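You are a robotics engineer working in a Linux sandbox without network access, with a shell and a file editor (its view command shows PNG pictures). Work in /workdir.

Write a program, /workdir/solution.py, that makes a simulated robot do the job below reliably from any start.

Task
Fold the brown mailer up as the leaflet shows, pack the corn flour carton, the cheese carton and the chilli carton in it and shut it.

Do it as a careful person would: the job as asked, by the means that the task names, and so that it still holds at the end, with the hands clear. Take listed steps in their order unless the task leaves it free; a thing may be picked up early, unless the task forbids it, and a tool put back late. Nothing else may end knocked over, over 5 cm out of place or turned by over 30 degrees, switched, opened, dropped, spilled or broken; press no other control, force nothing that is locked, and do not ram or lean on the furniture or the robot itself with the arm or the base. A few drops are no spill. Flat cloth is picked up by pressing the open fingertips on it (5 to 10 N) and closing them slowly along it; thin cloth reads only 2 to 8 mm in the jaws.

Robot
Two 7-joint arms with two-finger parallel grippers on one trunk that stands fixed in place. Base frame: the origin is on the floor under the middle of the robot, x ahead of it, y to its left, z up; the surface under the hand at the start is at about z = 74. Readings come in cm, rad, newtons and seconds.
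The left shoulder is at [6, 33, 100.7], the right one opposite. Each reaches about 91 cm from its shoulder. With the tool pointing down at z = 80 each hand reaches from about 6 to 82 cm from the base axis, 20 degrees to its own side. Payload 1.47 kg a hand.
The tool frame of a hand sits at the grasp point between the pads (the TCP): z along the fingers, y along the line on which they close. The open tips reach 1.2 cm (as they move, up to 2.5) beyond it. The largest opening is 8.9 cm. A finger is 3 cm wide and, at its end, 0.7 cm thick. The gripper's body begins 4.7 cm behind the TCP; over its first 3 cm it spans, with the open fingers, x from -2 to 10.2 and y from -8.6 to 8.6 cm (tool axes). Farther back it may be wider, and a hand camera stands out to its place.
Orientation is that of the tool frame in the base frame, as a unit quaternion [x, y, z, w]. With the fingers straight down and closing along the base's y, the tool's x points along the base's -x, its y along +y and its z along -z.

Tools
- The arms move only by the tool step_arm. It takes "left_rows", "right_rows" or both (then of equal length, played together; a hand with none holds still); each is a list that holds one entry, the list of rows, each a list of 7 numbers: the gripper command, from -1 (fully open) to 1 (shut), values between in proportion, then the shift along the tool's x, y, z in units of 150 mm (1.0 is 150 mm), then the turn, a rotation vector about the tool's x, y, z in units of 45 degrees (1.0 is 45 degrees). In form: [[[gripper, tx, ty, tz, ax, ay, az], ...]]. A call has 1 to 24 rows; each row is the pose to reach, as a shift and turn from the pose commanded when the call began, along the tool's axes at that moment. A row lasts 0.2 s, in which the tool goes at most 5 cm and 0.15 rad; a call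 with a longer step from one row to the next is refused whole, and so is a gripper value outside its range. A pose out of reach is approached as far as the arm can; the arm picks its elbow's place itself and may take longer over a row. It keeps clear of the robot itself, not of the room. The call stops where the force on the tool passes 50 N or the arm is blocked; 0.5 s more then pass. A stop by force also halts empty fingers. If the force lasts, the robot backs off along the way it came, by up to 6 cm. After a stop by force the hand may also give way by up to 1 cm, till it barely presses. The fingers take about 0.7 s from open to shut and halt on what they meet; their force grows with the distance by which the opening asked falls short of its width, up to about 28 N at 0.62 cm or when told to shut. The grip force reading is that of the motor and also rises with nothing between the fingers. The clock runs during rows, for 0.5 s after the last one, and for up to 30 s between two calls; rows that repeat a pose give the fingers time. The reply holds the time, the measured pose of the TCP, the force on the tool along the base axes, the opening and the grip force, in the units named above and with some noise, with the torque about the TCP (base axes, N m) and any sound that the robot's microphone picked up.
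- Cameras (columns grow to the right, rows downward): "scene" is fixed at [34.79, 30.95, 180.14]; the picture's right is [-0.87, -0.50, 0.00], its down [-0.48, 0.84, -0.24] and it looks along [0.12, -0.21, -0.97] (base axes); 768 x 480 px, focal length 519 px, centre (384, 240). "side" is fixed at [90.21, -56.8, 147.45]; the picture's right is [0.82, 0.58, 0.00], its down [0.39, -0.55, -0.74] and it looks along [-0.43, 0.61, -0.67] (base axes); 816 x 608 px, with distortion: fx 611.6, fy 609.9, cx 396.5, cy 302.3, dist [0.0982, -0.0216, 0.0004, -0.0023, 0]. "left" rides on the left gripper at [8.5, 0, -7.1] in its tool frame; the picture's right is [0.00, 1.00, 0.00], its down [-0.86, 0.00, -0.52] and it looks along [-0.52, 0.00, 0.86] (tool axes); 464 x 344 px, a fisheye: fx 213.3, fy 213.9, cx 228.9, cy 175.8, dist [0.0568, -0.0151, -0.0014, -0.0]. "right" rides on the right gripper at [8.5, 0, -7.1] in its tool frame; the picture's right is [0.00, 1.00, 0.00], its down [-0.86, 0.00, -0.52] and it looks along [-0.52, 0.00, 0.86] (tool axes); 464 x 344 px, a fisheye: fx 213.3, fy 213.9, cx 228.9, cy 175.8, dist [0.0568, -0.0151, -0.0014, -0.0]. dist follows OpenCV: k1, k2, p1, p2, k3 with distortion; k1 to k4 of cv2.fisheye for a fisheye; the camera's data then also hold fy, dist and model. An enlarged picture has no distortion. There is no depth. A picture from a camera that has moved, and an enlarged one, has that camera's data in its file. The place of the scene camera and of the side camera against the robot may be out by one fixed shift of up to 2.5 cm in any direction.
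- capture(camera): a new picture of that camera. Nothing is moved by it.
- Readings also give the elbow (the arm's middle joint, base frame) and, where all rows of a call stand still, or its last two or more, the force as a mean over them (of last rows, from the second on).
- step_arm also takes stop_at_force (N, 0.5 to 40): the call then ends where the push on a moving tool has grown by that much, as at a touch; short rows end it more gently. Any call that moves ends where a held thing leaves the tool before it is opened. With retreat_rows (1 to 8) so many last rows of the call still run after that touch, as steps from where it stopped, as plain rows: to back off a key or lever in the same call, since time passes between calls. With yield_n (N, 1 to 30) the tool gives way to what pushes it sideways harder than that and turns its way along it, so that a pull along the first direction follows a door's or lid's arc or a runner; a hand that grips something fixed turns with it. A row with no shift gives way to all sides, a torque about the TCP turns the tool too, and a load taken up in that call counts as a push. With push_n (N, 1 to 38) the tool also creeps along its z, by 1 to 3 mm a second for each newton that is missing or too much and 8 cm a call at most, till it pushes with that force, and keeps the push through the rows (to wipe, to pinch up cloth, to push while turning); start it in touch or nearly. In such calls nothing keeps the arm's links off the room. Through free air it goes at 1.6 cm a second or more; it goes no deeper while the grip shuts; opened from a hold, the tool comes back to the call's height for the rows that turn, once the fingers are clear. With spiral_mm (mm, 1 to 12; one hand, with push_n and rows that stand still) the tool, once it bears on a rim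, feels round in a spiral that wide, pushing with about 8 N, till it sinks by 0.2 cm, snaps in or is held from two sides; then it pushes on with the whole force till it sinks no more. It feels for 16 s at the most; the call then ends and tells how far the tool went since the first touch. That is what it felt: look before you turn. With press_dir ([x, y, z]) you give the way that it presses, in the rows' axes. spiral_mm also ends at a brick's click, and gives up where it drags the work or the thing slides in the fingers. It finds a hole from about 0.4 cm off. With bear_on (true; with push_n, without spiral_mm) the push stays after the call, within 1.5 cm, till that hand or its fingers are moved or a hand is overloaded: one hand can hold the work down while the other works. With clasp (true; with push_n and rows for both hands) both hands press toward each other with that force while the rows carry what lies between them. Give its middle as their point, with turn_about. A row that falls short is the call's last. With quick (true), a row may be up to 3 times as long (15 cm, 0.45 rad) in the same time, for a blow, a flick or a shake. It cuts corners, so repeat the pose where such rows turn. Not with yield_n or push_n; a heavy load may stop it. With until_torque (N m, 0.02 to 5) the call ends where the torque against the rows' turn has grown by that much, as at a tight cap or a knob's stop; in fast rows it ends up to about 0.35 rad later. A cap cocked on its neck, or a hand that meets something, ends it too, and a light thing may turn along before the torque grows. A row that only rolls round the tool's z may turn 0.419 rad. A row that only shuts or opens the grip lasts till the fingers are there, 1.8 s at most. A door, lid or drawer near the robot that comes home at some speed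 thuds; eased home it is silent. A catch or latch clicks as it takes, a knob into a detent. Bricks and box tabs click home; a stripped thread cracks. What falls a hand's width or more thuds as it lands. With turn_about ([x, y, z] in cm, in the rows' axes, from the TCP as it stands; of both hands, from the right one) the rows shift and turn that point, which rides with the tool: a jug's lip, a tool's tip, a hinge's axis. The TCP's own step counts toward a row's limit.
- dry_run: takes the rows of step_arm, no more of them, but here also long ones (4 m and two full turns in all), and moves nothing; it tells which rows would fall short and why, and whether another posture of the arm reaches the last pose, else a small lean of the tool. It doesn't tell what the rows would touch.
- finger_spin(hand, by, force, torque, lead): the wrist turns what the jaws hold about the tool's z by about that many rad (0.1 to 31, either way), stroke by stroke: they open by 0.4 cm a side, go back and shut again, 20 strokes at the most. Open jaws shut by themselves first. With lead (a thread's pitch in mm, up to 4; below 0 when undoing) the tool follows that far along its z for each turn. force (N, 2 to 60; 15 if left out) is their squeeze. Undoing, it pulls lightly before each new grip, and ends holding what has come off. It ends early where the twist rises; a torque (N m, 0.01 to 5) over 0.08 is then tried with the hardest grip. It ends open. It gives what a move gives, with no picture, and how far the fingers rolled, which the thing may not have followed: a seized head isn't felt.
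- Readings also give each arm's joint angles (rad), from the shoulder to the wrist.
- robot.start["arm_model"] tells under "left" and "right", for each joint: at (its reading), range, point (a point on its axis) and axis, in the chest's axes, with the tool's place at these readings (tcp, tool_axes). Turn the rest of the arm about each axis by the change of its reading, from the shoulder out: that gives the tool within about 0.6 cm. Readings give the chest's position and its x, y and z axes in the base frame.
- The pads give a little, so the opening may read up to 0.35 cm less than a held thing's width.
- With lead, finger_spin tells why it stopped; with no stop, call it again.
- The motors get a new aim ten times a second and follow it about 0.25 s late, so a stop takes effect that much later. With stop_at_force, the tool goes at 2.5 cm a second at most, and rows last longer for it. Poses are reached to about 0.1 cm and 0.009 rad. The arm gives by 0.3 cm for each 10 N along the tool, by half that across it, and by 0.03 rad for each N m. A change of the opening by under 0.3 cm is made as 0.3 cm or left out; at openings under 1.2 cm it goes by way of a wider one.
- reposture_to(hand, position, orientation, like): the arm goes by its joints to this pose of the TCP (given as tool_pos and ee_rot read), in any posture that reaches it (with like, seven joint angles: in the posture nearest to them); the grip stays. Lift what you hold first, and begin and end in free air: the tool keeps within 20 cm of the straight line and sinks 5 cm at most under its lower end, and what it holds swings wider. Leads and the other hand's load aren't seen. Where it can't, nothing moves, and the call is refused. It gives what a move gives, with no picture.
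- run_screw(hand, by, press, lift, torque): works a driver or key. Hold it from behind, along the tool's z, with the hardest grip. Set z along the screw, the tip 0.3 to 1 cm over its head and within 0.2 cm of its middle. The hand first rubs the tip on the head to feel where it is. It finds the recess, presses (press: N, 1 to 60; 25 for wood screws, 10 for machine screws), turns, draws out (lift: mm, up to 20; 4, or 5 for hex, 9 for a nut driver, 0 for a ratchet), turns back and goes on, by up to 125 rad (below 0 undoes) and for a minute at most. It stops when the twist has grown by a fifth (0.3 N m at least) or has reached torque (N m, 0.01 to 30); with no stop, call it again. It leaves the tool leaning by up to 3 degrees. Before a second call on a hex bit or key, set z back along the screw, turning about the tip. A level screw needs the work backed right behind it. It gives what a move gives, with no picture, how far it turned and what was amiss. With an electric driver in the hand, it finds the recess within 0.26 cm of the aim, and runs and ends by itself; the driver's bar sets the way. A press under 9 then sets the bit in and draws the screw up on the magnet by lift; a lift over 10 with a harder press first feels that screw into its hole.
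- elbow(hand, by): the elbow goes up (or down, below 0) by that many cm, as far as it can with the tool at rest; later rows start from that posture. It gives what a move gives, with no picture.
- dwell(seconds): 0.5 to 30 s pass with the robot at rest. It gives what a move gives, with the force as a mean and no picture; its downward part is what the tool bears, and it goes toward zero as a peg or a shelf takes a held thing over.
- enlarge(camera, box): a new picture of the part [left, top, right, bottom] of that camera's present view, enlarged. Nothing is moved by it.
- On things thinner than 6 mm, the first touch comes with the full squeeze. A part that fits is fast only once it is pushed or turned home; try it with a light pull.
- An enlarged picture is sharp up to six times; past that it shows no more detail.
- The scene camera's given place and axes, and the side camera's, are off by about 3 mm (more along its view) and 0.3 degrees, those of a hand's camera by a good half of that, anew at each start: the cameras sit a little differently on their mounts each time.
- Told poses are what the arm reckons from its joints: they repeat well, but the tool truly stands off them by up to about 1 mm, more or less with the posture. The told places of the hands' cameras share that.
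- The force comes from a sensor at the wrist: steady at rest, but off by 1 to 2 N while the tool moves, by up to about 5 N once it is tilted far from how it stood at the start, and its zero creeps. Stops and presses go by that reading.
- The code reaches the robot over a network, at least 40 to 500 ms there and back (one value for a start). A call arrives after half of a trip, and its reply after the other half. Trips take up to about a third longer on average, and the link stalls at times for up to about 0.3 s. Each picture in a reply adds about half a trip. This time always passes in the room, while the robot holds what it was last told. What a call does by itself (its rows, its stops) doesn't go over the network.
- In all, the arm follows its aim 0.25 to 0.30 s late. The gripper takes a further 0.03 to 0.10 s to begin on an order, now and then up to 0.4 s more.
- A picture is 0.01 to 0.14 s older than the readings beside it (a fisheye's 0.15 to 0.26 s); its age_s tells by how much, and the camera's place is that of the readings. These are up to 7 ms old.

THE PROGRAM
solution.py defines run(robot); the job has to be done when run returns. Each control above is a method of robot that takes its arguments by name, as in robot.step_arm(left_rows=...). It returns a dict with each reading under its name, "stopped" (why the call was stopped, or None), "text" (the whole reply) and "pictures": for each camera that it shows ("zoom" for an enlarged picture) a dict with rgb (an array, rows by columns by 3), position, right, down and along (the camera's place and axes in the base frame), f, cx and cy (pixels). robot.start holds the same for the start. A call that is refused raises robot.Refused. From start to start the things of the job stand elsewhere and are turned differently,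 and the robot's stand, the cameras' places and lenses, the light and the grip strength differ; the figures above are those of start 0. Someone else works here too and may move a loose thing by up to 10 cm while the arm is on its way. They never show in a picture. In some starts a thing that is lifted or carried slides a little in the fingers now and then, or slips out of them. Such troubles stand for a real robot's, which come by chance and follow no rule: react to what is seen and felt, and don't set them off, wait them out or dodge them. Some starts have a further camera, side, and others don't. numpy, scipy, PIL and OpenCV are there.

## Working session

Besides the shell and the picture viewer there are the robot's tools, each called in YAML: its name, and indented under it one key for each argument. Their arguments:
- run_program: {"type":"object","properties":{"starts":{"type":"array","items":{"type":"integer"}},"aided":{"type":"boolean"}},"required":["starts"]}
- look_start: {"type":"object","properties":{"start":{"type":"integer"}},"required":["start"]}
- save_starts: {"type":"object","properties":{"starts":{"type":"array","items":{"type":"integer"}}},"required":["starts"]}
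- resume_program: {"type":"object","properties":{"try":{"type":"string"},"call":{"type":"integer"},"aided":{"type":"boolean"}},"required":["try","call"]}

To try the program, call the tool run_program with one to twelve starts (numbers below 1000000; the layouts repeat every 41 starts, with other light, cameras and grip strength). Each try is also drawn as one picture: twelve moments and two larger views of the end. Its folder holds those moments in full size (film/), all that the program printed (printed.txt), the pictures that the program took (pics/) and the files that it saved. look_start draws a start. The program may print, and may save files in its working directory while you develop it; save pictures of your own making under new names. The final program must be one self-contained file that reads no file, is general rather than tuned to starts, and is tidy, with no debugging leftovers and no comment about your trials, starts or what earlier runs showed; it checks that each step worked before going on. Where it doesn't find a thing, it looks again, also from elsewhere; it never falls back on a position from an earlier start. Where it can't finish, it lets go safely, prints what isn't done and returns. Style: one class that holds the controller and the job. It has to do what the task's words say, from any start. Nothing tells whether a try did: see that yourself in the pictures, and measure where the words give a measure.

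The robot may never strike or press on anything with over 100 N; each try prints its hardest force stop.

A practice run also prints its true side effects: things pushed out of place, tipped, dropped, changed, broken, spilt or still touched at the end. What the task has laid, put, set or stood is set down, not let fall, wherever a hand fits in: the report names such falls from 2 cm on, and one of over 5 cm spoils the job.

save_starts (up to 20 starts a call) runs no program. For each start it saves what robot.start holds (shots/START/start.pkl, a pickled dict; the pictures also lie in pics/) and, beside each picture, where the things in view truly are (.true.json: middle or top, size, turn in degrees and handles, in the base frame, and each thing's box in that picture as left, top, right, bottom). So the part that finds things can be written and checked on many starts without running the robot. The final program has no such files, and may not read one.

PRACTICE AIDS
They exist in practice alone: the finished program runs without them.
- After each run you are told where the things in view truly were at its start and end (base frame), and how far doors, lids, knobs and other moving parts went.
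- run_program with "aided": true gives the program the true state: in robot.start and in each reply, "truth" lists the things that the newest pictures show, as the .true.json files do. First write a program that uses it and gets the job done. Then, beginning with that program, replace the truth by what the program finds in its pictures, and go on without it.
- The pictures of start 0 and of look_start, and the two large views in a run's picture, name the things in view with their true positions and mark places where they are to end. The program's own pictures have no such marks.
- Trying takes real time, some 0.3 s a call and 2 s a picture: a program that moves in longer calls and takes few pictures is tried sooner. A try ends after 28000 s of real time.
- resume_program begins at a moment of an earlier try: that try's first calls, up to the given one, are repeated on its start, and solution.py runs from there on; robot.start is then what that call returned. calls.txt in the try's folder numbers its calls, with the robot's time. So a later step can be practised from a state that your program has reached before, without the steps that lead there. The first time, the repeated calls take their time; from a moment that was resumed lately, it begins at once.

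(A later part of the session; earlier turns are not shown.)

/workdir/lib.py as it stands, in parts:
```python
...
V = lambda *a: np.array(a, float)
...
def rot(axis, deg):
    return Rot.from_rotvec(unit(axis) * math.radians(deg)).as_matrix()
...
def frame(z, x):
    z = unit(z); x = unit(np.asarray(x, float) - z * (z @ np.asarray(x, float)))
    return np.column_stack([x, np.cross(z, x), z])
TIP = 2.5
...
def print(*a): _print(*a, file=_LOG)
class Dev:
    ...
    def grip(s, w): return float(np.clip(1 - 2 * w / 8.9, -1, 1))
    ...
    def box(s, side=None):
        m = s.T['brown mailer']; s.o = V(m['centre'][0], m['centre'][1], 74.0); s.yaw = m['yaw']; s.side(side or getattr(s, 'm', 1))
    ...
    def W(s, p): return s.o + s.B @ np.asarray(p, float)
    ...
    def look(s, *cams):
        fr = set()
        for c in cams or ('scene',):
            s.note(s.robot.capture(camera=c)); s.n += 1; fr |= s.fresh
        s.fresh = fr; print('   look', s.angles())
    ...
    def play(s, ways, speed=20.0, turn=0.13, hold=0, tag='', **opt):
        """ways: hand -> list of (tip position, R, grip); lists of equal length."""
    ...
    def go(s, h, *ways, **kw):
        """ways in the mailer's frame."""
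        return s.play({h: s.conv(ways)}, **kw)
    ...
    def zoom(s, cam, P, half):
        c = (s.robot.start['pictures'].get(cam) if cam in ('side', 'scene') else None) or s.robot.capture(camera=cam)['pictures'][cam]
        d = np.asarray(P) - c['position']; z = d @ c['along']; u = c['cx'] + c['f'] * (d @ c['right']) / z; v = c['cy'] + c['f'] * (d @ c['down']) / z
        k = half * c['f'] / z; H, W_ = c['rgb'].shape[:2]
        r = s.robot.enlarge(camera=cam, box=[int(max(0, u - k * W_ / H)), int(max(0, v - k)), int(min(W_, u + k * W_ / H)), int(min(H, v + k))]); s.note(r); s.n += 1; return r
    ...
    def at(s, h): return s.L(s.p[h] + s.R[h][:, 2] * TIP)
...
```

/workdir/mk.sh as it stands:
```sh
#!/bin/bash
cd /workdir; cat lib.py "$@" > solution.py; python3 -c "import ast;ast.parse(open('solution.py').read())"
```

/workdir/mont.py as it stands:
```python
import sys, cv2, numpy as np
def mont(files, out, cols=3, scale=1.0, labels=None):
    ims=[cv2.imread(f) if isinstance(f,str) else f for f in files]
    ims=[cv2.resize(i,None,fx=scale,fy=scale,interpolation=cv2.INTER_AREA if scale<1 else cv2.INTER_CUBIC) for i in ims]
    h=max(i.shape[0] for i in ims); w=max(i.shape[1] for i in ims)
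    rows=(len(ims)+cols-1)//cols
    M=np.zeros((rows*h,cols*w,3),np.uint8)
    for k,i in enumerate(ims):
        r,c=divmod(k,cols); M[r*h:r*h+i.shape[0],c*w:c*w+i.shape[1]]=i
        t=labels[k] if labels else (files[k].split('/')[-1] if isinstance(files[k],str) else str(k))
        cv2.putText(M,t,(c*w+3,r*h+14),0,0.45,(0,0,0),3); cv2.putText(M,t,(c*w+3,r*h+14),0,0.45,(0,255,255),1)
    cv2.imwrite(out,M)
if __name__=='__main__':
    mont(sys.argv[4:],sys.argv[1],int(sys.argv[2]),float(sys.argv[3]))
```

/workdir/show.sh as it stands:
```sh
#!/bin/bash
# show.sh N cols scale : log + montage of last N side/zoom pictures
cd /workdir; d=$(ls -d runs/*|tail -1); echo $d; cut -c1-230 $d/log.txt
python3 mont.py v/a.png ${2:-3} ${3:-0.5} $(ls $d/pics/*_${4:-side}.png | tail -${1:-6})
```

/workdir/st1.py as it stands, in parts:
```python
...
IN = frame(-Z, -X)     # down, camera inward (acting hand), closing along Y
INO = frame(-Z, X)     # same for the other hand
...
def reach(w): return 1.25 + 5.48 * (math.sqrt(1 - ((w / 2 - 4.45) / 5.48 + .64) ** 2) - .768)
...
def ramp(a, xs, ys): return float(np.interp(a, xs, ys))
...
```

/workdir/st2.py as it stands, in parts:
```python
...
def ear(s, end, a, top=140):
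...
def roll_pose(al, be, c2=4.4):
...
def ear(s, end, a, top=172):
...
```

```bash
cd /workdir; ./show.sh 2 3 0.9 zoom
```

```text
runs/038_start6
   look M[47.7, 4.0, 74.1] y-89.0 t0 FW=89 LBE=80 LFE=89 LLW=-1 RFE=90 RIW=106 RLW=11 ROW=90 RWT=74
#3 down t=305.5 l:[-10.11  -0.08   5.54] F[-0.3  0.1  4.1] w2.24 r:[10.41 -0.12  1.1 ] F[ 4.9 -2.3  9.3] w0.92   
   look M[47.7, 4.1, 74.1] y-89.0 t0 FW=89 LBE=80 LFE=89 LLW=-1 RFE=90 RIW=106 RLW=11 ROW=90 RWT=74
#5 down t=307.1 l:[-10.11  -0.09   5.54] F[-0.3  0.3  3.8] w2.24 r:[10.39 -0.11  1.1 ] F[ 7.5 -3.8 17.9] w0.92   
   look M[47.7, 4.1, 74.1] y-89.0 t0 FW=89 LBE=81 LFE=90 LLW=-1 RFE=90 RIW=106 RLW=11 ROW=90 RWT=74
#7 loose t=309.8 l:[-10.1   -0.08   5.52] F[-0.1 -0.2  4.2] w2.24 r:[10.35 -0.08  1.12] F[-0.3 -0.1 -0.5] w1.32   
   look M[47.6, 4.1, 74.1] y-89.0 t0 FW=89 LBE=81 LFE=90 LLW=-1 RFE=90 RIW=104 RLW=11 ROW=90 RWT=75
#9 loose t=311.7 l:[-10.1   -0.08   5.52] F[-0.1 -0.2  4.1] w2.24 r:[10.35 -0.09  1.12] F[-0.3 -0.1 -0.5] w2.05   
   look M[47.6, 4.1, 74.1] y-89.0 t0 FW=89 LBE=81 LFE=90 LLW=-1 RFE=90 RIW=104 RLW=11 ROW=90 RWT=76
#12 loose t=313.8 l:[-10.1   -0.08   5.52] F[-0.1 -0.3  4.1] w2.24 r:[10.35 -0.09  1.12] F[-0.3 -0.1 -0.4] w3.52   
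   look M[47.6, 4.1, 74.1] y-89.0 t0 FW=89 LBE=81 LFE=90 LLW=-1 RFE=90 RIW=103 RLW=11 ROW=90 RWT=76
```

```bash
cd /workdir
cat > e3.py <<'E'
def run(robot):
    s = Dev(robot); s.look('scene', 'side'); s.box(1); A = s.A
    def see(): s.zoom('right', s.W(V(9, -2, 1)), 4); s.look('side')
    s.go(A, (V(10.4, 0, 9),), (None, None, 1), (V(10.2, 0, 7.6),), hold=2)
    for n in (10, 20, 30):
        r = s.go(A, (None,), hold=8, push_n=n, tag='press'); see()
    print(r['text'])
    s.go(A, (V(10.2, 0, 12),)); s.look('side')
    s.go(s.O, (s.at(s.O) + V(-1, -2, 8),), (V(-20, -8, 20),)); s.go(A, (V(4, 0, 12), rot(Y, -20) @ D, -1)); s.look('side'); s.zoom('right', s.W(V(10, 0, 1)), 5)
E
./mk.sh st1.py st2.py e3.py; tail -1 runs/038_start6/calls.txt
```

```text
207 314.1 s capture
```

resume_program:
  try: "038_start6"
  call: 207
  aided: true

```text
start 6: the program ran to its end; ended at 330 s after 22 calls; force stops 0; side effects: none; picture: runs/039_start6/film.png
truly, at the start (base frame, cm): brown mailer middle [51.4, 10.6, 74.1], turned -93.0 degrees; corn flour carton middle [52.4, 47.3, 75.0], turned 92.0 degrees; brown mailer inside top [51.8, 10.6, 74.3], turned -93.0 degrees; cheese carton middle [47.2, -25.0, 74.9], turned 36.0 degrees; chilli carton middle [69.6, -19.0, 74.9], turned -163.0 degrees; brown mailer right inner wall middle [50.3, -10.6, 74.1], turned to 0.0 degrees (shut 90.0, open 0.0); brown mailer right wall top middle [50.5, -7.1, 74.1], turned to 0.0 degrees (shut 90.0, open 0.0); brown mailer left front ear middle [42.6, 24.4, 74.1], turned to -0.0 degrees (shut 90.0, open 0.0); brown mailer right outer wall middle [50.7, -3.5, 74.1], turned to 0.0 degrees (shut 90.0, open 0.0); brown mailer right back ear middle [60.2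, -3.3, 74.1], turned to 0.0 degrees (shut 90.0, open 0.0); brown mailer left outer wall middle [52.2, 24.7, 74.1], turned to 0.0 degrees (shut 90.0, open 0.0); brown mailer left wall top middle [52.4, 28.2, 74.1], turned to 0.0 degrees (shut 90.0, open 0.0); brown mailer left inner wall middle [52.6, 31.8, 74.1], turned to 0.0 degrees (shut 90.0, open 0.0); brown mailer front wall middle [41.8, 11.1, 74.1], turned to 0.0 degrees (shut 90.0, open 0.0); brown mailer right front ear middle [41.2, -2.3, 74.1], turned to -0.0 degrees (shut 90.0, open 0.0); brown mailer right lid wing middle [70.0, -2.6, 74.1], turned to 0.0 degrees (shut 90.0, open 0.0)
truly, at the end (base frame, cm): brown mailer middle [47.6, 4.1, 74.1], turned -89.0 degrees; corn flour carton middle [52.4, 47.3, 75.0], turned 92.0 degrees; brown mailer inside top [48.0, 4.1, 74.3], turned -89.0 degrees; cheese carton middle [47.9, -45.0, 74.9], turned 38.0 degrees; chilli carton middle [77.6, -24.1, 74.9], turned -162.0 degrees; brown mailer lid middle [54.4, 4.2, 86.9], turned to -0.6 degrees (shut 90.0, open 0.0); brown mailer right wall top middle [47.8, -6.4, 80.6], turned to 93.0 degrees (shut 90.0, open 0.0); brown mailer tuck flap middle [54.7, 4.2, 96.0], turned to -0.0 degrees (shut 90.0, open 0.0); brown mailer right lid wing middle [54.1, -7.9, 87.0], turned to 10.7 degrees (shut 90.0, open 0.0); brown mailer right inner wall middle [47.8, -6.0, 77.4], turned to 86.3 degrees (shut 90.0, open 0.0); brown mailer front wall middle [41.2, 4.0, 77.4], turned to 89.3 degrees (shut 90.0, open 0.0); brown mailer back wall middle [54.1, 4.2, 77.4], turned to 88.7 degrees (shut 90.0, open 0.0); brown mailer right outer wall middle [47.8, -6.7, 77.4], turned to 89.6 degrees (shut 90.0, open 0.0); brown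 mailer right front ear middle [44.2, -6.4, 77.3], turned to 89.6 degrees (shut 90.0, open 0.0); brown mailer left lid wing middle [54.2, 16.4, 87.0], turned to -0.6 degrees (shut 90.0, open 0.0); brown mailer left front ear middle [43.9, 14.6, 77.3], turned to 89.4 degrees (shut 90.0, open 0.0)
truly, parts that move: brown mailer right inner wall turns from 90 (shut) to 0 (open) degrees: 0 at the start, 0 to 106.4 on the way, 86.3 at the end; brown mailer right wall top turns from 90 (shut) to 0 (open) degrees: 0 at the start, 0 to 94 on the way, 93 at the end; brown mailer left front ear turns from 90 (shut) to 0 (open) degrees: -0 at the start, -0 to 89.6 on the way, 89.4 at the end; brown mailer right outer wall turns from 90 (shut) to 0 (open) degrees: 0 at the start, 0 to 90.4 on the way, 89.6 at the end; brown mailer right back ear turns from 90 (shut) to 0 (open) degrees: 0 at the start, 0 to 0 on the way, 0 at the end; brown mailer left outer wall turns from 90 (shut) to 0 (open) degrees: 0 at the start, 0 to 0.1 on the way, 0.1 at the end; brown mailer left wall top turns from 90 (shut) to 0 (open) degrees: 0 at the start, 0 to 0 on the way, -0 at the end; brown mailer left inner wall turns from 90 (shut) to 0 (open) degrees: 0 at the start, 0 to 0 on the way, 0 at the end
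```

```bash
cd /workdir; ./show.sh 4 4 0.9 zoom
```

```text
runs/039_start6
   look M[47.6, 4.1, 74.1] y-89.0 t0 FW=89 LBE=81 LFE=90 LLW=-1 RFE=90 RIW=103 RLW=11 ROW=90 RWT=76
#4 press t=319.3 l:[-10.     0.     5.52] F[0.  0.2 3.7] w2.24 r:[10.17 -0.08  6.8 ] F[ 2.5 -3.3 10.7]  ['heard: click, click'] 
   look M[47.6, 4.1, 74.1] y-89.0 t0 FW=89 LBE=81 LFE=90 LLW=-1 RFE=90 RIW=99 RLW=11 ROW=90 RWT=80
#7 press t=322.1 l:[-10.01   0.01   5.52] F[0.  0.5 3.3] w2.24 r:[10.14 -0.08  6.67] F[ 6.4 -6.4 21. ]   
   look M[47.6, 4.1, 74.1] y-89.0 t0 FW=89 LBE=81 LFE=90 LLW=-1 RFE=90 RIW=89 RLW=11 ROW=90 RWT=91
#10 press t=324.8 l:[-10.01   0.     5.52] F[-0.1  0.5  3.3] w2.24 r:[10.12 -0.08  6.64] F[ 8.3 -7.3 28.8]   
   look M[47.7, 4.1, 74.1] y-89.0 t0 FW=89 LBE=81 LFE=90 LLW=-1 RFE=90 RIW=86 RLW=11 ROW=90 RWT=94
time_s: 324.8
left_tool_pos: [47.44, 14.11, 82.02]
left_ee_rot: [0.713, -0.701, -0.002, 0.002]
left_force: [0.5, 0.1, 3.3]
left_mean force: [0.55, 0.02, 3.22]
left_torque: [0.06, -0.06, -0.01]
left_width: 2.24
left_gripper_force: 0.1
left_joint angles: [2.47, -0.428, -2.019, 2.246, -0.552, 0.787, -0.73]
left_elbow: [20.11, 38.2, 126.41]
right_tool_pos: [47.69, -6.03, 83.14]
right_ee_rot: [-0.009, 1.0, 0.002, 0.002]
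right_force: [-7.2, -8.4, 28.8]
right_mean force: [-7.25, -8.5, 28.91]
right_torque: [-0.22, 0.26, 0.0]
right_width: 0.0
right_gripper_force: 22.0
right_joint angles: [-0.583, 0.805, 1.318, 2.049, -0.92, 1.066, -1.967]
right_elbow: [27.2, -40.89, 120.09]
right joints allow a turn about the tool's z of: [5.585, -1.222]
chest position: [-0.06, -0.02, 100.69]
chest axes: [[1.0, 0.0, 0.0007], [0.0, 1.0, 0.0001], [-0.0007, -0.0001, 1.0]]
stops so far: 1, the hardest at 50 N
   look M[47.7, 4.1, 74.1] y-89.0 t0 LBE=81 LFE=90 LLW=-1 L=-1 RFE=90 RIW=86 RLW=11 ROW=90 RWT=93
   look M[47.6, 4.1, 74.1] y-89.0 t0 BW=89 FW=89 LFE=89 LLW=-1 L=-1 RFE=90 RIW=86 RLW=11 ROW=90 RWT=93
```

```bash
cd /workdir
cat >> st2.py <<'E'
def grab_front(s, x=-6):
    O = s.O; s.RF = R = rot(Y, -20) @ INO; p = V(x, -6.4, 3)
    s.go(O, (p - 12 * R[:, 2], R, s.grip(5)), (p,))
    s.go(O, (None, None, s.grip(2)), (None, None, s.grip(1)), (None, None, 1), hold=3, tag='pinch')
def under(s):
    A, O = s.A, s.O; p, R = s.at(O), s.RF; H = V(-10.9, 0, 0); Q = rot(-Y, 8)
    s.go(A, (V(28, -2, 14), rot(Y, 45) @ D, 1), (V(28, 0, 2),))
    s.go(O, (H + Q @ (p - H), Q @ R), hold=1, tag='tip')
    s.go(A, (V(22.3, 0, 1.8),), speed=8)
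    s.go(O, (p, R), hold=1, tag='down'); s.look('side')
def finish(s):
    A = s.A
    s.go(A, *[roll_pose(90, b, ramp(b, (90, 150), (4.4, 5.8))) for b in range(70, 161, 10)], speed=8, hold=1, tag='roll'); s.look('side')
    s.go(A, (V(10.1, 0, 1.25), D, s.grip(1.8)), (V(10.48, 0, 1.4), D, 1), hold=4, tag='squeeze'); s.look('side')
    s.go(A, (None, None, s.grip(2.5)), hold=2); s.go(A, (V(10.4, 0, 8.5),), (None, None, 1), (V(10.2, 0, 7.6),), hold=1)
    s.go(A, (None,), hold=10, push_n=20, tag='press'); s.look('side')
    s.go(A, (V(10.2, 0, 12),))
E
cat > e3.py <<'E'
def run(robot):
    s = Dev(robot); s.look('scene', 'side'); s.box(-1); A = s.A
    s.T['front wall'] = {'now': 90}; s.T['back wall'] = {'now': 90}
    s.go(s.O, (V(-14, -6, 18), D)); grab_front(s)
    ear(s, -1, 90); ear(s, 1, 90); under(s)
    s.go(A, *[roll_pose(a, 0) for a in range(20, 91, 7)], speed=10, hold=1, tag='up'); s.look('side')
    s.go(A, *[roll_pose(90, b) for b in range(10, 61, 10)], speed=8, hold=1, tag='roll'); s.look('side')
    finish(s)
    s.go(A, (V(22, -6, 18),)); s.go(s.O, (None, None, 0), hold=2); s.go(s.O, (s.at(s.O) + V(-3, 0, 10),), (V(-22, -8, 20),)); s.look('scene', 'side')
E
./mk.sh st1.py st2.py e3.py; tail -1 runs/039_start6/calls.txt
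```

```text
229 330.0 s enlarge
```

resume_program:
  try: "039_start6"
  call: 229
  aided: true

```text
start 6: the program ran to its end; ended at 391 s after 38 calls; force stops 0; side effects: none; picture: runs/040_start6/film.png
truly, at the start (base frame, cm): brown mailer middle [51.4, 10.6, 74.1], turned -93.0 degrees; corn flour carton middle [52.4, 47.3, 75.0], turned 92.0 degrees; brown mailer inside top [51.8, 10.6, 74.3], turned -93.0 degrees; cheese carton middle [47.2, -25.0, 74.9], turned 36.0 degrees; chilli carton middle [69.6, -19.0, 74.9], turned -163.0 degrees; brown mailer right inner wall middle [50.3, -10.6, 74.1], turned to 0.0 degrees (shut 90.0, open 0.0); brown mailer right wall top middle [50.5, -7.1, 74.1], turned to 0.0 degrees (shut 90.0, open 0.0); brown mailer left front ear middle [42.6, 24.4, 74.1], turned to -0.0 degrees (shut 90.0, open 0.0); brown mailer right outer wall middle [50.7, -3.5, 74.1], turned to 0.0 degrees (shut 90.0, open 0.0); brown mailer right back ear middle [60.2, -3.3, 74.1], turned to 0.0 degrees (shut 90.0, open 0.0); brown mailer left outer wall middle [52.2, 24.7, 74.1], turned to 0.0 degrees (shut 90.0, open 0.0); brown mailer left wall top middle [52.4, 28.2, 74.1], turned to 0.0 degrees (shut 90.0, open 0.0); brown mailer left inner wall middle [52.6, 31.8, 74.1], turned to 0.0 degrees (shut 90.0, open 0.0); brown mailer front wall middle [41.8, 11.1, 74.1], turned to 0.0 degrees (shut 90.0, open 0.0); brown mailer right front ear middle [41.2, -2.3, 74.1], turned to -0.0 degrees (shut 90.0, open 0.0); brown mailer right lid wing middle [70.0, -2.6, 74.1], turned to 0.0 degrees (shut 90.0, open 0.0)
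truly, at the end (base frame, cm): brown mailer middle [47.6, 4.1, 74.1], turned -89.0 degrees; corn flour carton middle [52.4, 47.3, 75.0], turned 92.0 degrees; brown mailer inside top [48.0, 4.1, 74.3], turned -89.0 degrees; cheese carton middle [47.9, -45.0, 74.9], turned 38.0 degrees; chilli carton middle [77.6, -24.1, 74.9], turned -162.0 degrees; brown mailer left lid wing middle [54.2, 16.3, 87.0], turned to -1.4 degrees (shut 90.0, open 0.0); brown mailer left wall top middle [47.4, 14.6, 80.6], turned to 92.1 degrees (shut 90.0, open 0.0); brown mailer right lid wing middle [54.0, -7.9, 87.0], turned to 10.7 degrees (shut 90.0, open 0.0); brown mailer left front ear middle [43.9, 14.5, 77.3], turned to 89.6 degrees (shut 90.0, open 0.0); brown mailer left outer wall middle [47.4, 14.9, 77.4], turned to 89.6 degrees (shut 90.0, open 0.0); brown mailer right wall top middle [47.8, -6.5, 80.6], turned to 93.0 degrees (shut 90.0, open 0.0); brown mailer left inner wall middle [47.4, 14.2, 77.4], turned to 87.2 degrees (shut 90.0, open 0.0); brown mailer left back ear middle [51.0, 14.6, 77.3], turned to 89.6 degrees (shut 90.0, open 0.0); brown mailer right front ear middle [44.3, -6.5, 77.3], turned to 89.6 degrees (shut 90.0, open 0.0); brown mailer right outer wall middle [47.8, -6.8, 77.4], turned to 89.6 degrees (shut 90.0, open 0.0); brown mailer right inner wall middle [47.8, -6.1, 77.4], turned to 86.4 degrees (shut 90.0, open 0.0)
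truly, parts that move: brown mailer right inner wall turns from 90 (shut) to 0 (open) degrees: 0 at the start, 0 to 103.4 on the way, 86.4 at the end; brown mailer right wall top turns from 90 (shut) to 0 (open) degrees: 0 at the start, 0 to 94 on the way, 93 at the end; brown mailer left front ear turns from 90 (shut) to 0 (open) degrees: -0 at the start, -0 to 168.3 on the way, 89.6 at the end; brown mailer right outer wall turns from 90 (shut) to 0 (open) degrees: 0 at the start, 0 to 90.4 on the way, 89.6 at the end; brown mailer right back ear turns from 90 (shut) to 0 (open) degrees: 0 at the start, 0 to 0 on the way, 0 at the end; brown mailer left outer wall turns from 90 (shut) to 0 (open) degrees: 0 at the start, 0 to 90.4 on the way, 89.6 at the end; brown mailer left wall top turns from 90 (shut) to 0 (open) degrees: 0 at the start, 0 to 99 on the way, 92.1 at the end; brown mailer left inner wall turns from 90 (shut) to 0 (open) degrees: 0 at the start, 0 to 108.8 on the way, 87.2 at the end
```

```bash
cd /workdir; ./show.sh 6 3 0.6
```

```text
runs/040_start6
   look M[47.6, 4.1, 74.1] y-89.0 t0 BW=89 FW=89 LFE=89 LLW=-1 L=-1 RFE=90 RIW=86 RLW=11 ROW=90 RWT=93
#5 pinch t=338.6 l:[20.04 -8.03 19.82] F[-0.1 -0.1 -0.2] w2.29 r:[-5.82 -6.39  3.07] F[-0.1 -0.   0.1] w0.29   
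#7 ear t=347.9 l:[ 6.62 -4.13  3.02] F[ 1.8  1.3 -0.3] r:[-5.83 -6.38  3.08] F[-1.2 -0.3  0.5] w0.33   
   look M[47.6, 4.1, 74.2] y-89.0 t0 BW=88 FW=90 LBE=81 LFE=168 LLW=-4 RFE=90 RIW=86 ROW=90 RWT=93
   look M[47.6, 4.1, 74.2] y-89.0 t0 FW=90 LBE=81 LFE=93 LLW=-1 RFE=90 RIW=86 ROW=90 RWT=93
#12 ear t=357.7 l:[6.53 4.29 3.  ] F[ 0.7 -1.7 -1.2] r:[-5.82 -6.38  3.06] F[-0.1  1.  -0.8] w0.33   
   look M[47.7, 4.1, 74.2] y-89.0 t0 BW=88 FW=90 LBE=166 LFE=93 LLW=-1 RFE=90 RIW=86 ROW=90 RWT=93
   look M[47.6, 4.1, 74.2] y-89.0 t0 FW=90 LBE=88 LFE=93 LLW=-1 RFE=90 RIW=86 ROW=90 RWT=93
#17 tip t=365.1 l:[28.    0.09  2.08] F[ 1.   0.1 -0.5] r:[-6.29 -6.4   3.72] F[ 0.4 -0.1 -0.6] w0.29   
#19 down t=367.6 l:[22.31  0.06  1.88] F[ 1.3  0.1 -1. ] r:[-5.89 -6.39  3.04] F[ 0.6 -0.2  1.6] w0.29   
   look M[47.6, 4.0, 74.2] y-89.0 t0 BW=88 FW=90 LBE=88 LFE=93 LIW=6 LOW=14 LWT=7 RFE=90 RIW=86 ROW=90 RWT=93
#21 up t=370.7 l:[11.47  0.   11.33] F[1.6 0.2 0. ] r:[-5.94 -6.41  3.03] F[0.5 0.6 1. ] w0.29   
   look M[47.6, 4.0, 74.2] y-89.0 t0 FW=90 LBE=89 LFE=93 LIW=6 LLW=-1 LOW=83 LWT=7 RFE=90 RIW=86 ROW=90 RWT=93
#23 roll t=372.9 l:[ 8.61 -0.03  7.36] F[1.  0.1 2. ] w6.05 r:[-5.97 -6.4   3.03] F[-1.8 -0.1  1.7] w0.29   
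   look M[47.6, 3.9, 74.1] y-89.0 t0 FW=90 LBE=90 LFE=93 LIW=14 LLW=-1 LOW=90 LWT=40 RFE=90 RIW=86 ROW=90 RWT=93
#25 roll t=375.8 l:[ 9.51 -0.    1.29] F[-1.5 -0.1  0.5] w3.04 r:[-5.88 -6.42  3.05] F[ 0.1 -0.4  1.3] w0.29   
   look M[47.6, 4.1, 74.2] y-89.0 t0 BW=88 FW=90 LBE=90 LFE=92 LIW=59 LOW=90 LWT=99 RFE=90 RIW=86 ROW=90 RWT=93
#27 squeeze t=377.7 l:[10.48  0.03  1.58] F[-0.7 -1.1  3.3] w0.92 r:[-5.88 -6.4   3.05] F[ 1.6  0.6 -1.7] w0.29   
   look M[47.6, 4.1, 74.2] y-89.0 t0 FW=90 LBE=90 LFE=90 LIW=109 LLW=-1 LOW=90 LWT=71 RFE=90 RIW=86 ROW=90 RWT=93
#31 press t=384.4 l:[10.09  0.01  6.64] F[ 4.4 -5.7 21.3] r:[-5.91 -6.4   3.04] F[-0.7  0.8 -0.1] w0.29  ['heard: click, click'] 
   look M[47.6, 4.0, 74.1] y-89.0 t0 FW=90 LBE=90 LFE=90 LIW=87 LLW=-1 LOW=90 LWT=92 RFE=90 RIW=86 ROW=90 RWT=93
   look M[47.6, 4.1, 74.1] y-89.0 t0 LBE=90 LFE=90 LIW=87 LLW=-1 LOW=90 LWT=92 RFE=90 RIW=86 RLW=11 ROW=90 RWT=93
```

```bash
cd /workdir
tail -1 runs/040_start6/calls.txt; ls runs/040_start6/pics | tail -4
```

```text
267 390.9 s capture
318_scene.json
318_scene.png
319_side.json
319_side.png
```

View /workdir/v/a.png

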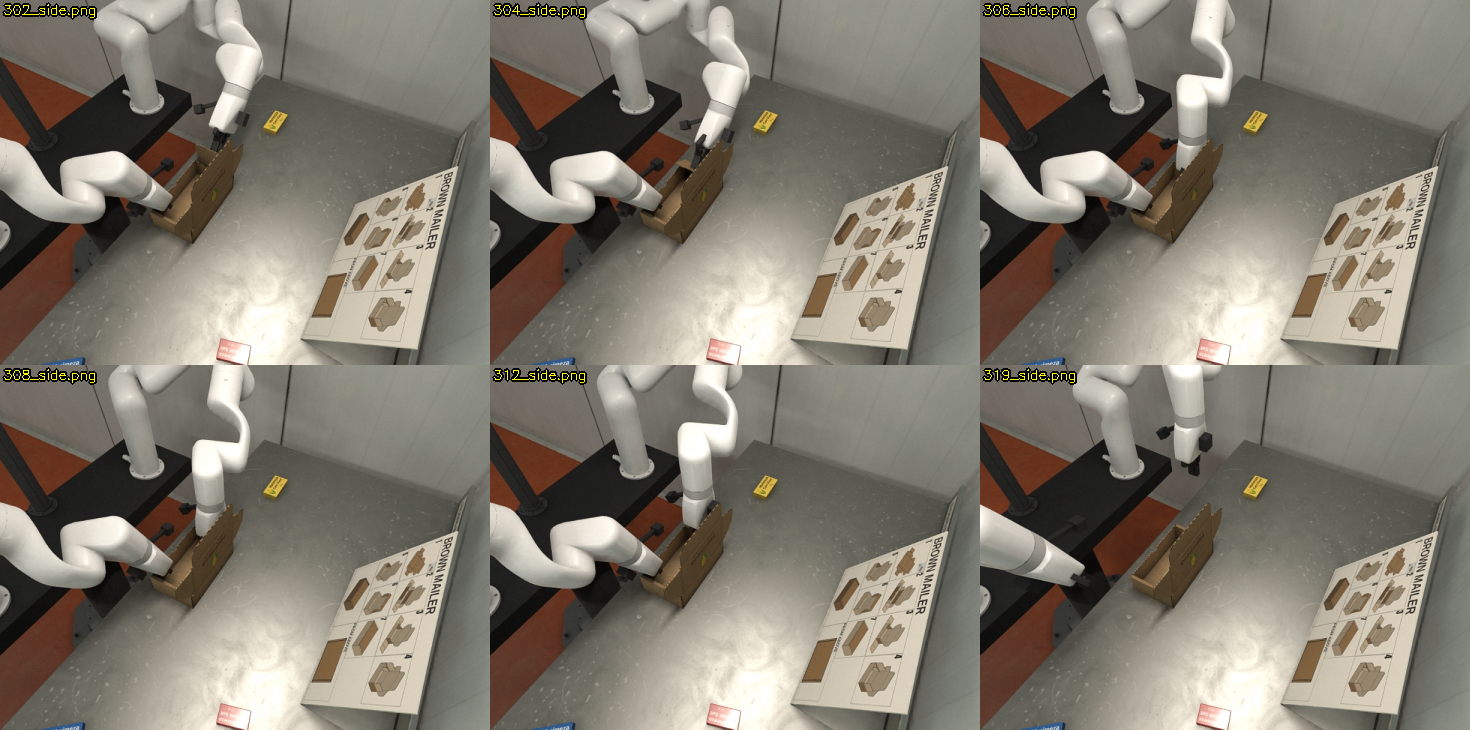

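```bash
cd /workdir
cat > st3.py <<'E'
def pack(s, h, name, x, slide=None):
    s.look('scene'); s.box(1); t = s.T[name]; w = t['size'][1]
    a = -((-t['yaw'] + 10) % 180 - 10) if h == 'right' else (t['yaw'] + 10) % 180 - 10
    R = rot(Z, a) @ frame(-Z, -X); p = V(*t['centre'][:2], 74.0) + R[:, 0] * .8
    s.play({h: [(p + 14 * Z, R, s.grip(w + 2.5)), (p + .6 * Z, R, None)]})
    s.play({h: [(None, None, s.grip(w + .6))]}, hold=1)
    r = s.play({h: [(None, None, s.grip(w - .3))]}, hold=4, tag='grip')
    s.play({h: [(p + 10 * Z, None, None)]})
    s.go(h, (V(x, -.6, 10), D), (V(x, -.6, 2),), tag='in')
    s.go(h, (V(x, -.6, .7),), stop_at_force=3, tag='set')
    s.go(h, (None, None, s.grip(w + .9)), hold=3); s.go(h, (V(x, -.6, 5),))
    if slide:
        k = np.sign(slide - x); x0 = x - k * (w / 2 + 1.6)
        s.go(h, (V(x0, -.2, 5), None, 1), (V(x0, -.2, 1.4),), hold=1)
        s.go(h, (V(slide - k * (w / 2 + .65), -.2, 1.4),), speed=6, tag='slide'); s.go(h, (s.at(h) + V(-k * .5, -.5, 3),))
    s.go(h, (s.at(h) * V(1, 1, 0) + V(0, -1, 12),), (V(22 if h == 'right' else -22, -6, 18),))
def tuck(s, top=118):
    A = s.A; H = V(4.5, 6.4, 19.1); R0 = rot(Y, 45) @ IN
    def pose(a, back=0): return (H + rot(X, a) @ (V(0, 0, 2.6) - R0[:, 2] * back), rot(X, a) @ R0)
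    s.go(A, (V(24, -4, 28),), pose(0, 9) + (s.grip(4),), pose(0))
    s.go(A, (None, None, 1), hold=3, tag='pinch')
    s.go(A, *[pose(a) for a in np.linspace(0, top, 13)], speed=12, hold=1, tag='tuck'); s.look('side')
    s.go(A, *[pose(a) for a in np.linspace(top, 62, 7)], (None, None, s.grip(3)), hold=2)
    s.go(A, pose(62, 7)); s.look('side')
def wing(s, top=168):
    A = s.A; R = rot(Y, 72) @ IN; H = V(9.68, 6.4, 12.9)
    def pose(q, off=0):
        c, k = math.cos(math.radians(q)), math.sin(math.radians(q)); m = V(-k, -c, 0)
        p = H + 4.1 * V(c, -k, 0) - m * (.15 + off) + V(.5 * k, .65 * np.clip(c * 4, 0, 1), 0)
        w = max(0, 6.55 + ramp(q, (90, 150), (.6, 0)) - p[1])
        return (p + Y * w / 2 + R[:, 2] * (TIP - reach(w)), R, s.grip(w))
    p = pose(-8, .8)[0]
    s.go(A, (p + V(9, 0, 5), R, 1), (p,))
    s.go(A, *[pose(q) for q in np.linspace(-8, 90, 9)], speed=8, hold=1, tag='wing'); s.look('side')
    s.go(A, *[pose(q) for q in np.linspace(90, top, 8)], speed=8, hold=3, tag='wing'); s.look('side')
    s.go(A, *[pose(q) for q in np.linspace(top, 75, 7)], (pose(75)[0] + V(8, 0, 3),), speed=10); s.look('side')
def let_go(s):
    O = s.O; s.go(O, (None, None, s.grip(3)), hold=2); s.go(O, (s.at(O) + V(-3, 0, 9),), (V(-24, -8, 18),))
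E
cat > e3.py <<'E'
def run(robot):
    s = Dev(robot); s.look('scene', 'side'); s.box(1)
    s.go('right', (V(24, -6, 18), D))
    pack(s, 'left', 'corn flour carton', -2.3, -5.9)
    pack(s, 'right', 'cheese carton', 2.3, 6.0)
    s.look('scene'); s.zoom('scene', s.W(V(0, 0, 3)), 12)
    s.box(1); s.go(s.O, (V(-14, -7, 18), D)); grab_front(s); tuck(s); wing(s)
    s.go(s.A, (V(24, -6, 18),)); let_go(s)
    s.box(-1); s.go(s.O, (V(-16, -7, 18), rot(Y, -20) @ INO)); grab_front(s); wing(s); let_go(s); s.look('scene', 'side')
E
./mk.sh st1.py st2.py st3.py e3.py
```

```text
(no output)
```

resume_program:
  try: "040_start6"
  call: 267
  aided: true

```text
start 6: the program ran to its end; ended at 505 s after 66 calls; force stops 0; side effects: none; picture: runs/041_start6/film.png
truly, at the start (base frame, cm): brown mailer middle [51.4, 10.6, 74.1], turned -93.0 degrees; corn flour carton middle [52.4, 47.3, 75.0], turned 92.0 degrees; brown mailer inside top [51.8, 10.6, 74.3], turned -93.0 degrees; cheese carton middle [47.2, -25.0, 74.9], turned 36.0 degrees; chilli carton middle [69.6, -19.0, 74.9], turned -163.0 degrees; brown mailer right inner wall middle [50.3, -10.6, 74.1], turned to 0.0 degrees (shut 90.0, open 0.0); brown mailer right wall top middle [50.5, -7.1, 74.1], turned to 0.0 degrees (shut 90.0, open 0.0); brown mailer left front ear middle [42.6, 24.4, 74.1], turned to -0.0 degrees (shut 90.0, open 0.0); brown mailer right outer wall middle [50.7, -3.5, 74.1], turned to 0.0 degrees (shut 90.0, open 0.0); brown mailer right back ear middle [60.2, -3.3, 74.1], turned to 0.0 degrees (shut 90.0, open 0.0); brown mailer left outer wall middle [52.2, 24.7, 74.1], turned to 0.0 degrees (shut 90.0, open 0.0); brown mailer left wall top middle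 [52.4, 28.2, 74.1], turned to 0.0 degrees (shut 90.0, open 0.0); brown mailer left inner wall middle [52.6, 31.8, 74.1], turned to 0.0 degrees (shut 90.0, open 0.0); brown mailer front wall middle [41.8, 11.1, 74.1], turned to 0.0 degrees (shut 90.0, open 0.0); brown mailer right front ear middle [41.2, -2.3, 74.1], turned to -0.0 degrees (shut 90.0, open 0.0); brown mailer right lid wing middle [70.0, -2.6, 74.1], turned to 0.0 degrees (shut 90.0, open 0.0)
truly, at the end (base frame, cm): brown mailer middle [48.3, 3.8, 74.1], turned -92.0 degrees; corn flour carton middle [48.0, 9.9, 75.3], turned 1.0 degrees; brown mailer inside top [48.7, 3.8, 74.3], turned -92.0 degrees; cheese carton middle [48.1, -2.2, 75.2], turned 177.0 degrees; chilli carton middle [77.6, -24.1, 74.9], turned -162.0 degrees; brown mailer left lid wing middle [52.6, 13.4, 87.0], turned to 90.0 degrees (shut 90.0, open 0.0); brown mailer left wall top middle [48.6, 14.3, 80.6], turned to 92.1 degrees (shut 90.0, open 0.0); brown mailer left back ear middle [52.1, 14.2, 77.3], turned to 89.6 degrees (shut 90.0, open 0.0); brown mailer left outer wall middle [48.6, 14.6, 77.4], turned to 89.6 degrees (shut 90.0, open 0.0); brown mailer left inner wall middle [48.6, 13.9, 77.4], turned to 87.3 degrees (shut 90.0, open 0.0); brown mailer left front ear middle [45.1, 14.4, 77.3], turned to 89.6 degrees (shut 90.0, open 0.0); brown mailer right lid wing middle [51.9, -6.0, 87.0], turned to 89.9 degrees (shut 90.0, open 0.0); brown mailer right wall top middle [47.9, -6.7, 80.6], turned to 92.9 degrees (shut 90.0, open 0.0); brown mailer lid middle [54.7, 3.6, 86.9], turned to -0.8 degrees (shut 90.0, open 0.0); brown mailer tuck flap middle [52.3, 3.7, 94.8], turned to 55.9 degrees (shut 90.0, open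 0.0); brown mailer right outer wall middle [47.9, -7.1, 77.4], turned to 89.6 degrees (shut 90.0, open 0.0)
truly, parts that move: brown mailer right inner wall turns from 90 (shut) to 0 (open) degrees: 0 at the start, 0 to 86.4 on the way, 86.4 at the end; brown mailer right wall top turns from 90 (shut) to 0 (open) degrees: 0 at the start, 0 to 93 on the way, 92.9 at the end; brown mailer left front ear turns from 90 (shut) to 0 (open) degrees: -0 at the start, -0 to 168.3 on the way, 89.6 at the end; brown mailer right outer wall turns from 90 (shut) to 0 (open) degrees: 0 at the start, 0 to 89.6 on the way, 89.6 at the end; brown mailer right back ear turns from 90 (shut) to 0 (open) degrees: 0 at the start, 0 to 0 on the way, 0 at the end; brown mailer left outer wall turns from 90 (shut) to 0 (open) degrees: 0 at the start, 0 to 90.4 on the way, 89.6 at the end; brown mailer left wall top turns from 90 (shut) to 0 (open) degrees: 0 at the start, 0 to 99 on the way, 92.1 at the end; brown mailer left inner wall turns from 90 (shut) to 0 (open) degrees: 0 at the start, 0 to 108.8 on the way, 87.3 at the end
```

```bash
cd /workdir; ./show.sh 9 3 0.55
```

```text
runs/041_start6
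   look M[47.6, 4.1, 74.1] y-89.0 t0 LBE=90 LFE=90 LIW=87 LLW=-1 LOW=90 LWT=92 RIW=86 RLW=11 ROW=90 RWT=93
   look M[47.6, 4.1, 74.1] y-89.0 t0 LBE=90 LFE=90 LIW=87 LLW=-1 LOW=90 LWT=92 RIW=86 RLW=11 ROW=90 RWT=93
#7 grip t=401.5 l:[-42.28   5.56   0.63] F[ 0.1 -0.2  0.2] w4.95 r:[23.98 -5.97 17.96] F[-0.2  0.2 -0.4] w4.4   
#9 in t=407.1 l:[-2.2  -0.55  1.95] F[ 0.3 -0.  -0.7] w4.95 r:[23.97 -5.98 17.96] F[-0.1  0.3 -0.4] w4.4   
#10 set t=408.4 l:[-2.28 -0.63  0.89] F[ 0.4 -0.2  0.1] w4.95 r:[23.98 -5.98 17.96] F[ 0.   0.2 -0.2] w4.4 stopped in row 1 (left hand): the force on the tool changed by as much as w  
#14 slide t=414.0 l:[-2.74 -0.13  1.45] F[ 1.1 -0.3  0.6] r:[23.96 -5.97 17.97] F[-0.4  0.5 -0.6] w4.4   
   look M[47.9, 4.0, 74.1] y-93.0 t0 LBE=90 LFE=90 LIW=87 LLW=-1 LOW=90 LWT=92 RIW=86 RLW=11 ROW=90 RWT=93
#20 grip t=425.9 l:[-21.68  -7.81  18.  ] F[ 0.3 -0.1 -0.2] r:[48.37  3.15  0.67] F[-1.   0.   2.5] w4.51   
#22 in t=431.9 l:[-21.67  -7.81  18.  ] F[ 0.3 -0.1 -0.4] r:[ 2.29 -0.52  2.07] F[-0.2  0.5 -1.2] w4.51   
#23 set t=433.2 l:[-21.68  -7.81  18.  ] F[ 0.3 -0.1 -0.3] r:[ 2.31 -0.55  0.98] F[-0.6 -0.1 -0.2] w4.51 stopped in row 1 (right hand): the force on the tool changed by as much as   
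#27 slide t=438.4 l:[-21.65  -7.82  18.  ] F[ 0.1 -0.1 -0.3] r:[ 3.1  -0.28  1.39] F[-0.5  0.1  0. ]   
   look M[48.0, 4.0, 74.1] y-92.0 t0 LBE=90 LFE=90 LIW=87 LLW=-1 LOW=90 LWT=92 RIW=86 RLW=11 ROW=90 RWT=93
#34 pinch t=449.4 l:[-6.   -6.42  2.96] F[-0.4 -0.2 -0.4] w0.29 r:[21.84 -6.41 18.08] F[-0.7  0.2 -0.2]   
#36 pinch t=457.4 l:[-6.03 -6.4   2.96] F[-1.5 -0.5  0.3] w0.29 r:[ 4.47  6.54 21.76] F[1.7 0.1 1.5] w0.29   
#37 tuck t=462.8 l:[-5.95 -6.38  2.98] F[-0.2  0.7 -0.4] w0.33 r:[ 4.53  3.87 18.38] F[ 0.  -0.6 -0.4] w0.33 stopped in row 24 (right hand): the arm was blocked (forearm on something o ['the right forearm leant on something, up to
   look M[48.1, 3.9, 74.2] y-92.0 t0 BW=89 FW=90 LBE=90 LFE=90 LIW=87 LOW=90 LWT=92 L=2 RLW=11 RWT=93 TF=106
#39  t=463.8 l:[-5.95 -6.23  3.03] F[-0.1  1.2 -0.3] w0.29 r:[ 4.57  3.95 18.57] F[-0.6 -0.9 -0.3] w0.33 stopped in row 2 (right hand): the arm was blocked (forearm on something ou ['the right forearm leant on something, up to 33 
#40  t=465.9 l:[-5.92 -6.27  3.01] F[-0.3  0.2 -0.4] w0.29 r:[ 9.53 -0.3  22.63] F[-0.4  0.5 -0.1] w2.99  ['the right forearm leant on something, up to 6 N'] 
   look M[48.2, 3.9, 74.2] y-92.0 t0 BW=90 FW=90 LBE=90 LFE=90 LIW=87 LLW=-1 LOW=90 LWT=92 L=2 RLW=11 TF=56
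#43 wing t=471.9 l:[-5.98 -6.25  3.02] F[-2.6 -1.1 -0.6] w0.29 r:[10.28  4.78 12.87] F[ 2.5  1.4 -1.5] w4.84   
   look M[48.2, 3.9, 74.4] y-92.0 t1 FW=91 LBE=90 LFE=90 LIW=87 LOW=90 LWT=92 L=4 RIW=86 RLW=84 ROW=90 RWT=93
#45 wing t=474.9 l:[-6.03 -6.27  3.  ] F[-2.7 -0.9 -0.4] w0.33 r:[ 5.95  5.99 12.92] F[ 2.3  1.  -0.4] w1.21   
   look M[48.3, 4.1, 74.2] y-91.0 t0 FW=90 LBE=90 LFE=90 LIW=87 LOW=90 LWT=92 L=1 RIW=86 RLW=168 RWT=93 TF=56
   look M[48.2, 3.9, 74.2] y-92.0 t0 BW=90 FW=90 LBE=90 LFE=90 LIW=87 LLW=-1 LOW=90 LWT=92 L=-0 RLW=90 RWT=93
#54 pinch t=489.2 l:[24.07 -8.33 17.98] F[ 0.1 -0.  -0.5] w2.99 r:[-6.06 -6.44  2.97] F[ 0.2  0.4 -0.5] w0.29   
#56 wing t=494.5 l:[10.29  4.69 12.84] F[ 3.4  1.3 -1.6] w4.84 r:[-6.13 -6.32  2.99] F[-1.7 -1.   0.5] w0.29   
   look M[48.3, 3.7, 74.3] y-92.0 t1 FW=91 LBE=90 LIW=87 LLW=79 LOW=90 LWT=92 L=4 RIW=86 RLW=90 ROW=90 RWT=93
#58 wing t=497.4 l:[ 5.95  5.88 12.96] F[ 3.3  0.8 -0.4] w1.21 r:[-6.18 -6.3   2.96] F[-2.2 -0.1 -0.4] w0.33   
   look M[48.3, 3.6, 74.2] y-93.0 t0 FW=90 LBE=90 LIW=87 LLW=168 LOW=90 LWT=92 L=1 RIW=86 ROW=90 RWT=93 TF=56
   look M[48.3, 3.8, 74.2] y-92.0 t0 BW=90 FW=90 LBE=90 LFE=90 LLW=90 LWT=92 L=-1 RIW=86 RLW=90 ROW=90 RWT=93
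   look M[48.3, 3.8, 74.1] y-92.0 t0 LBE=90 LFE=90 LIW=87 LLW=90 LOW=90 LWT=92 L=-1 RLW=90 ROW=90 RWT=93 TF=56
```

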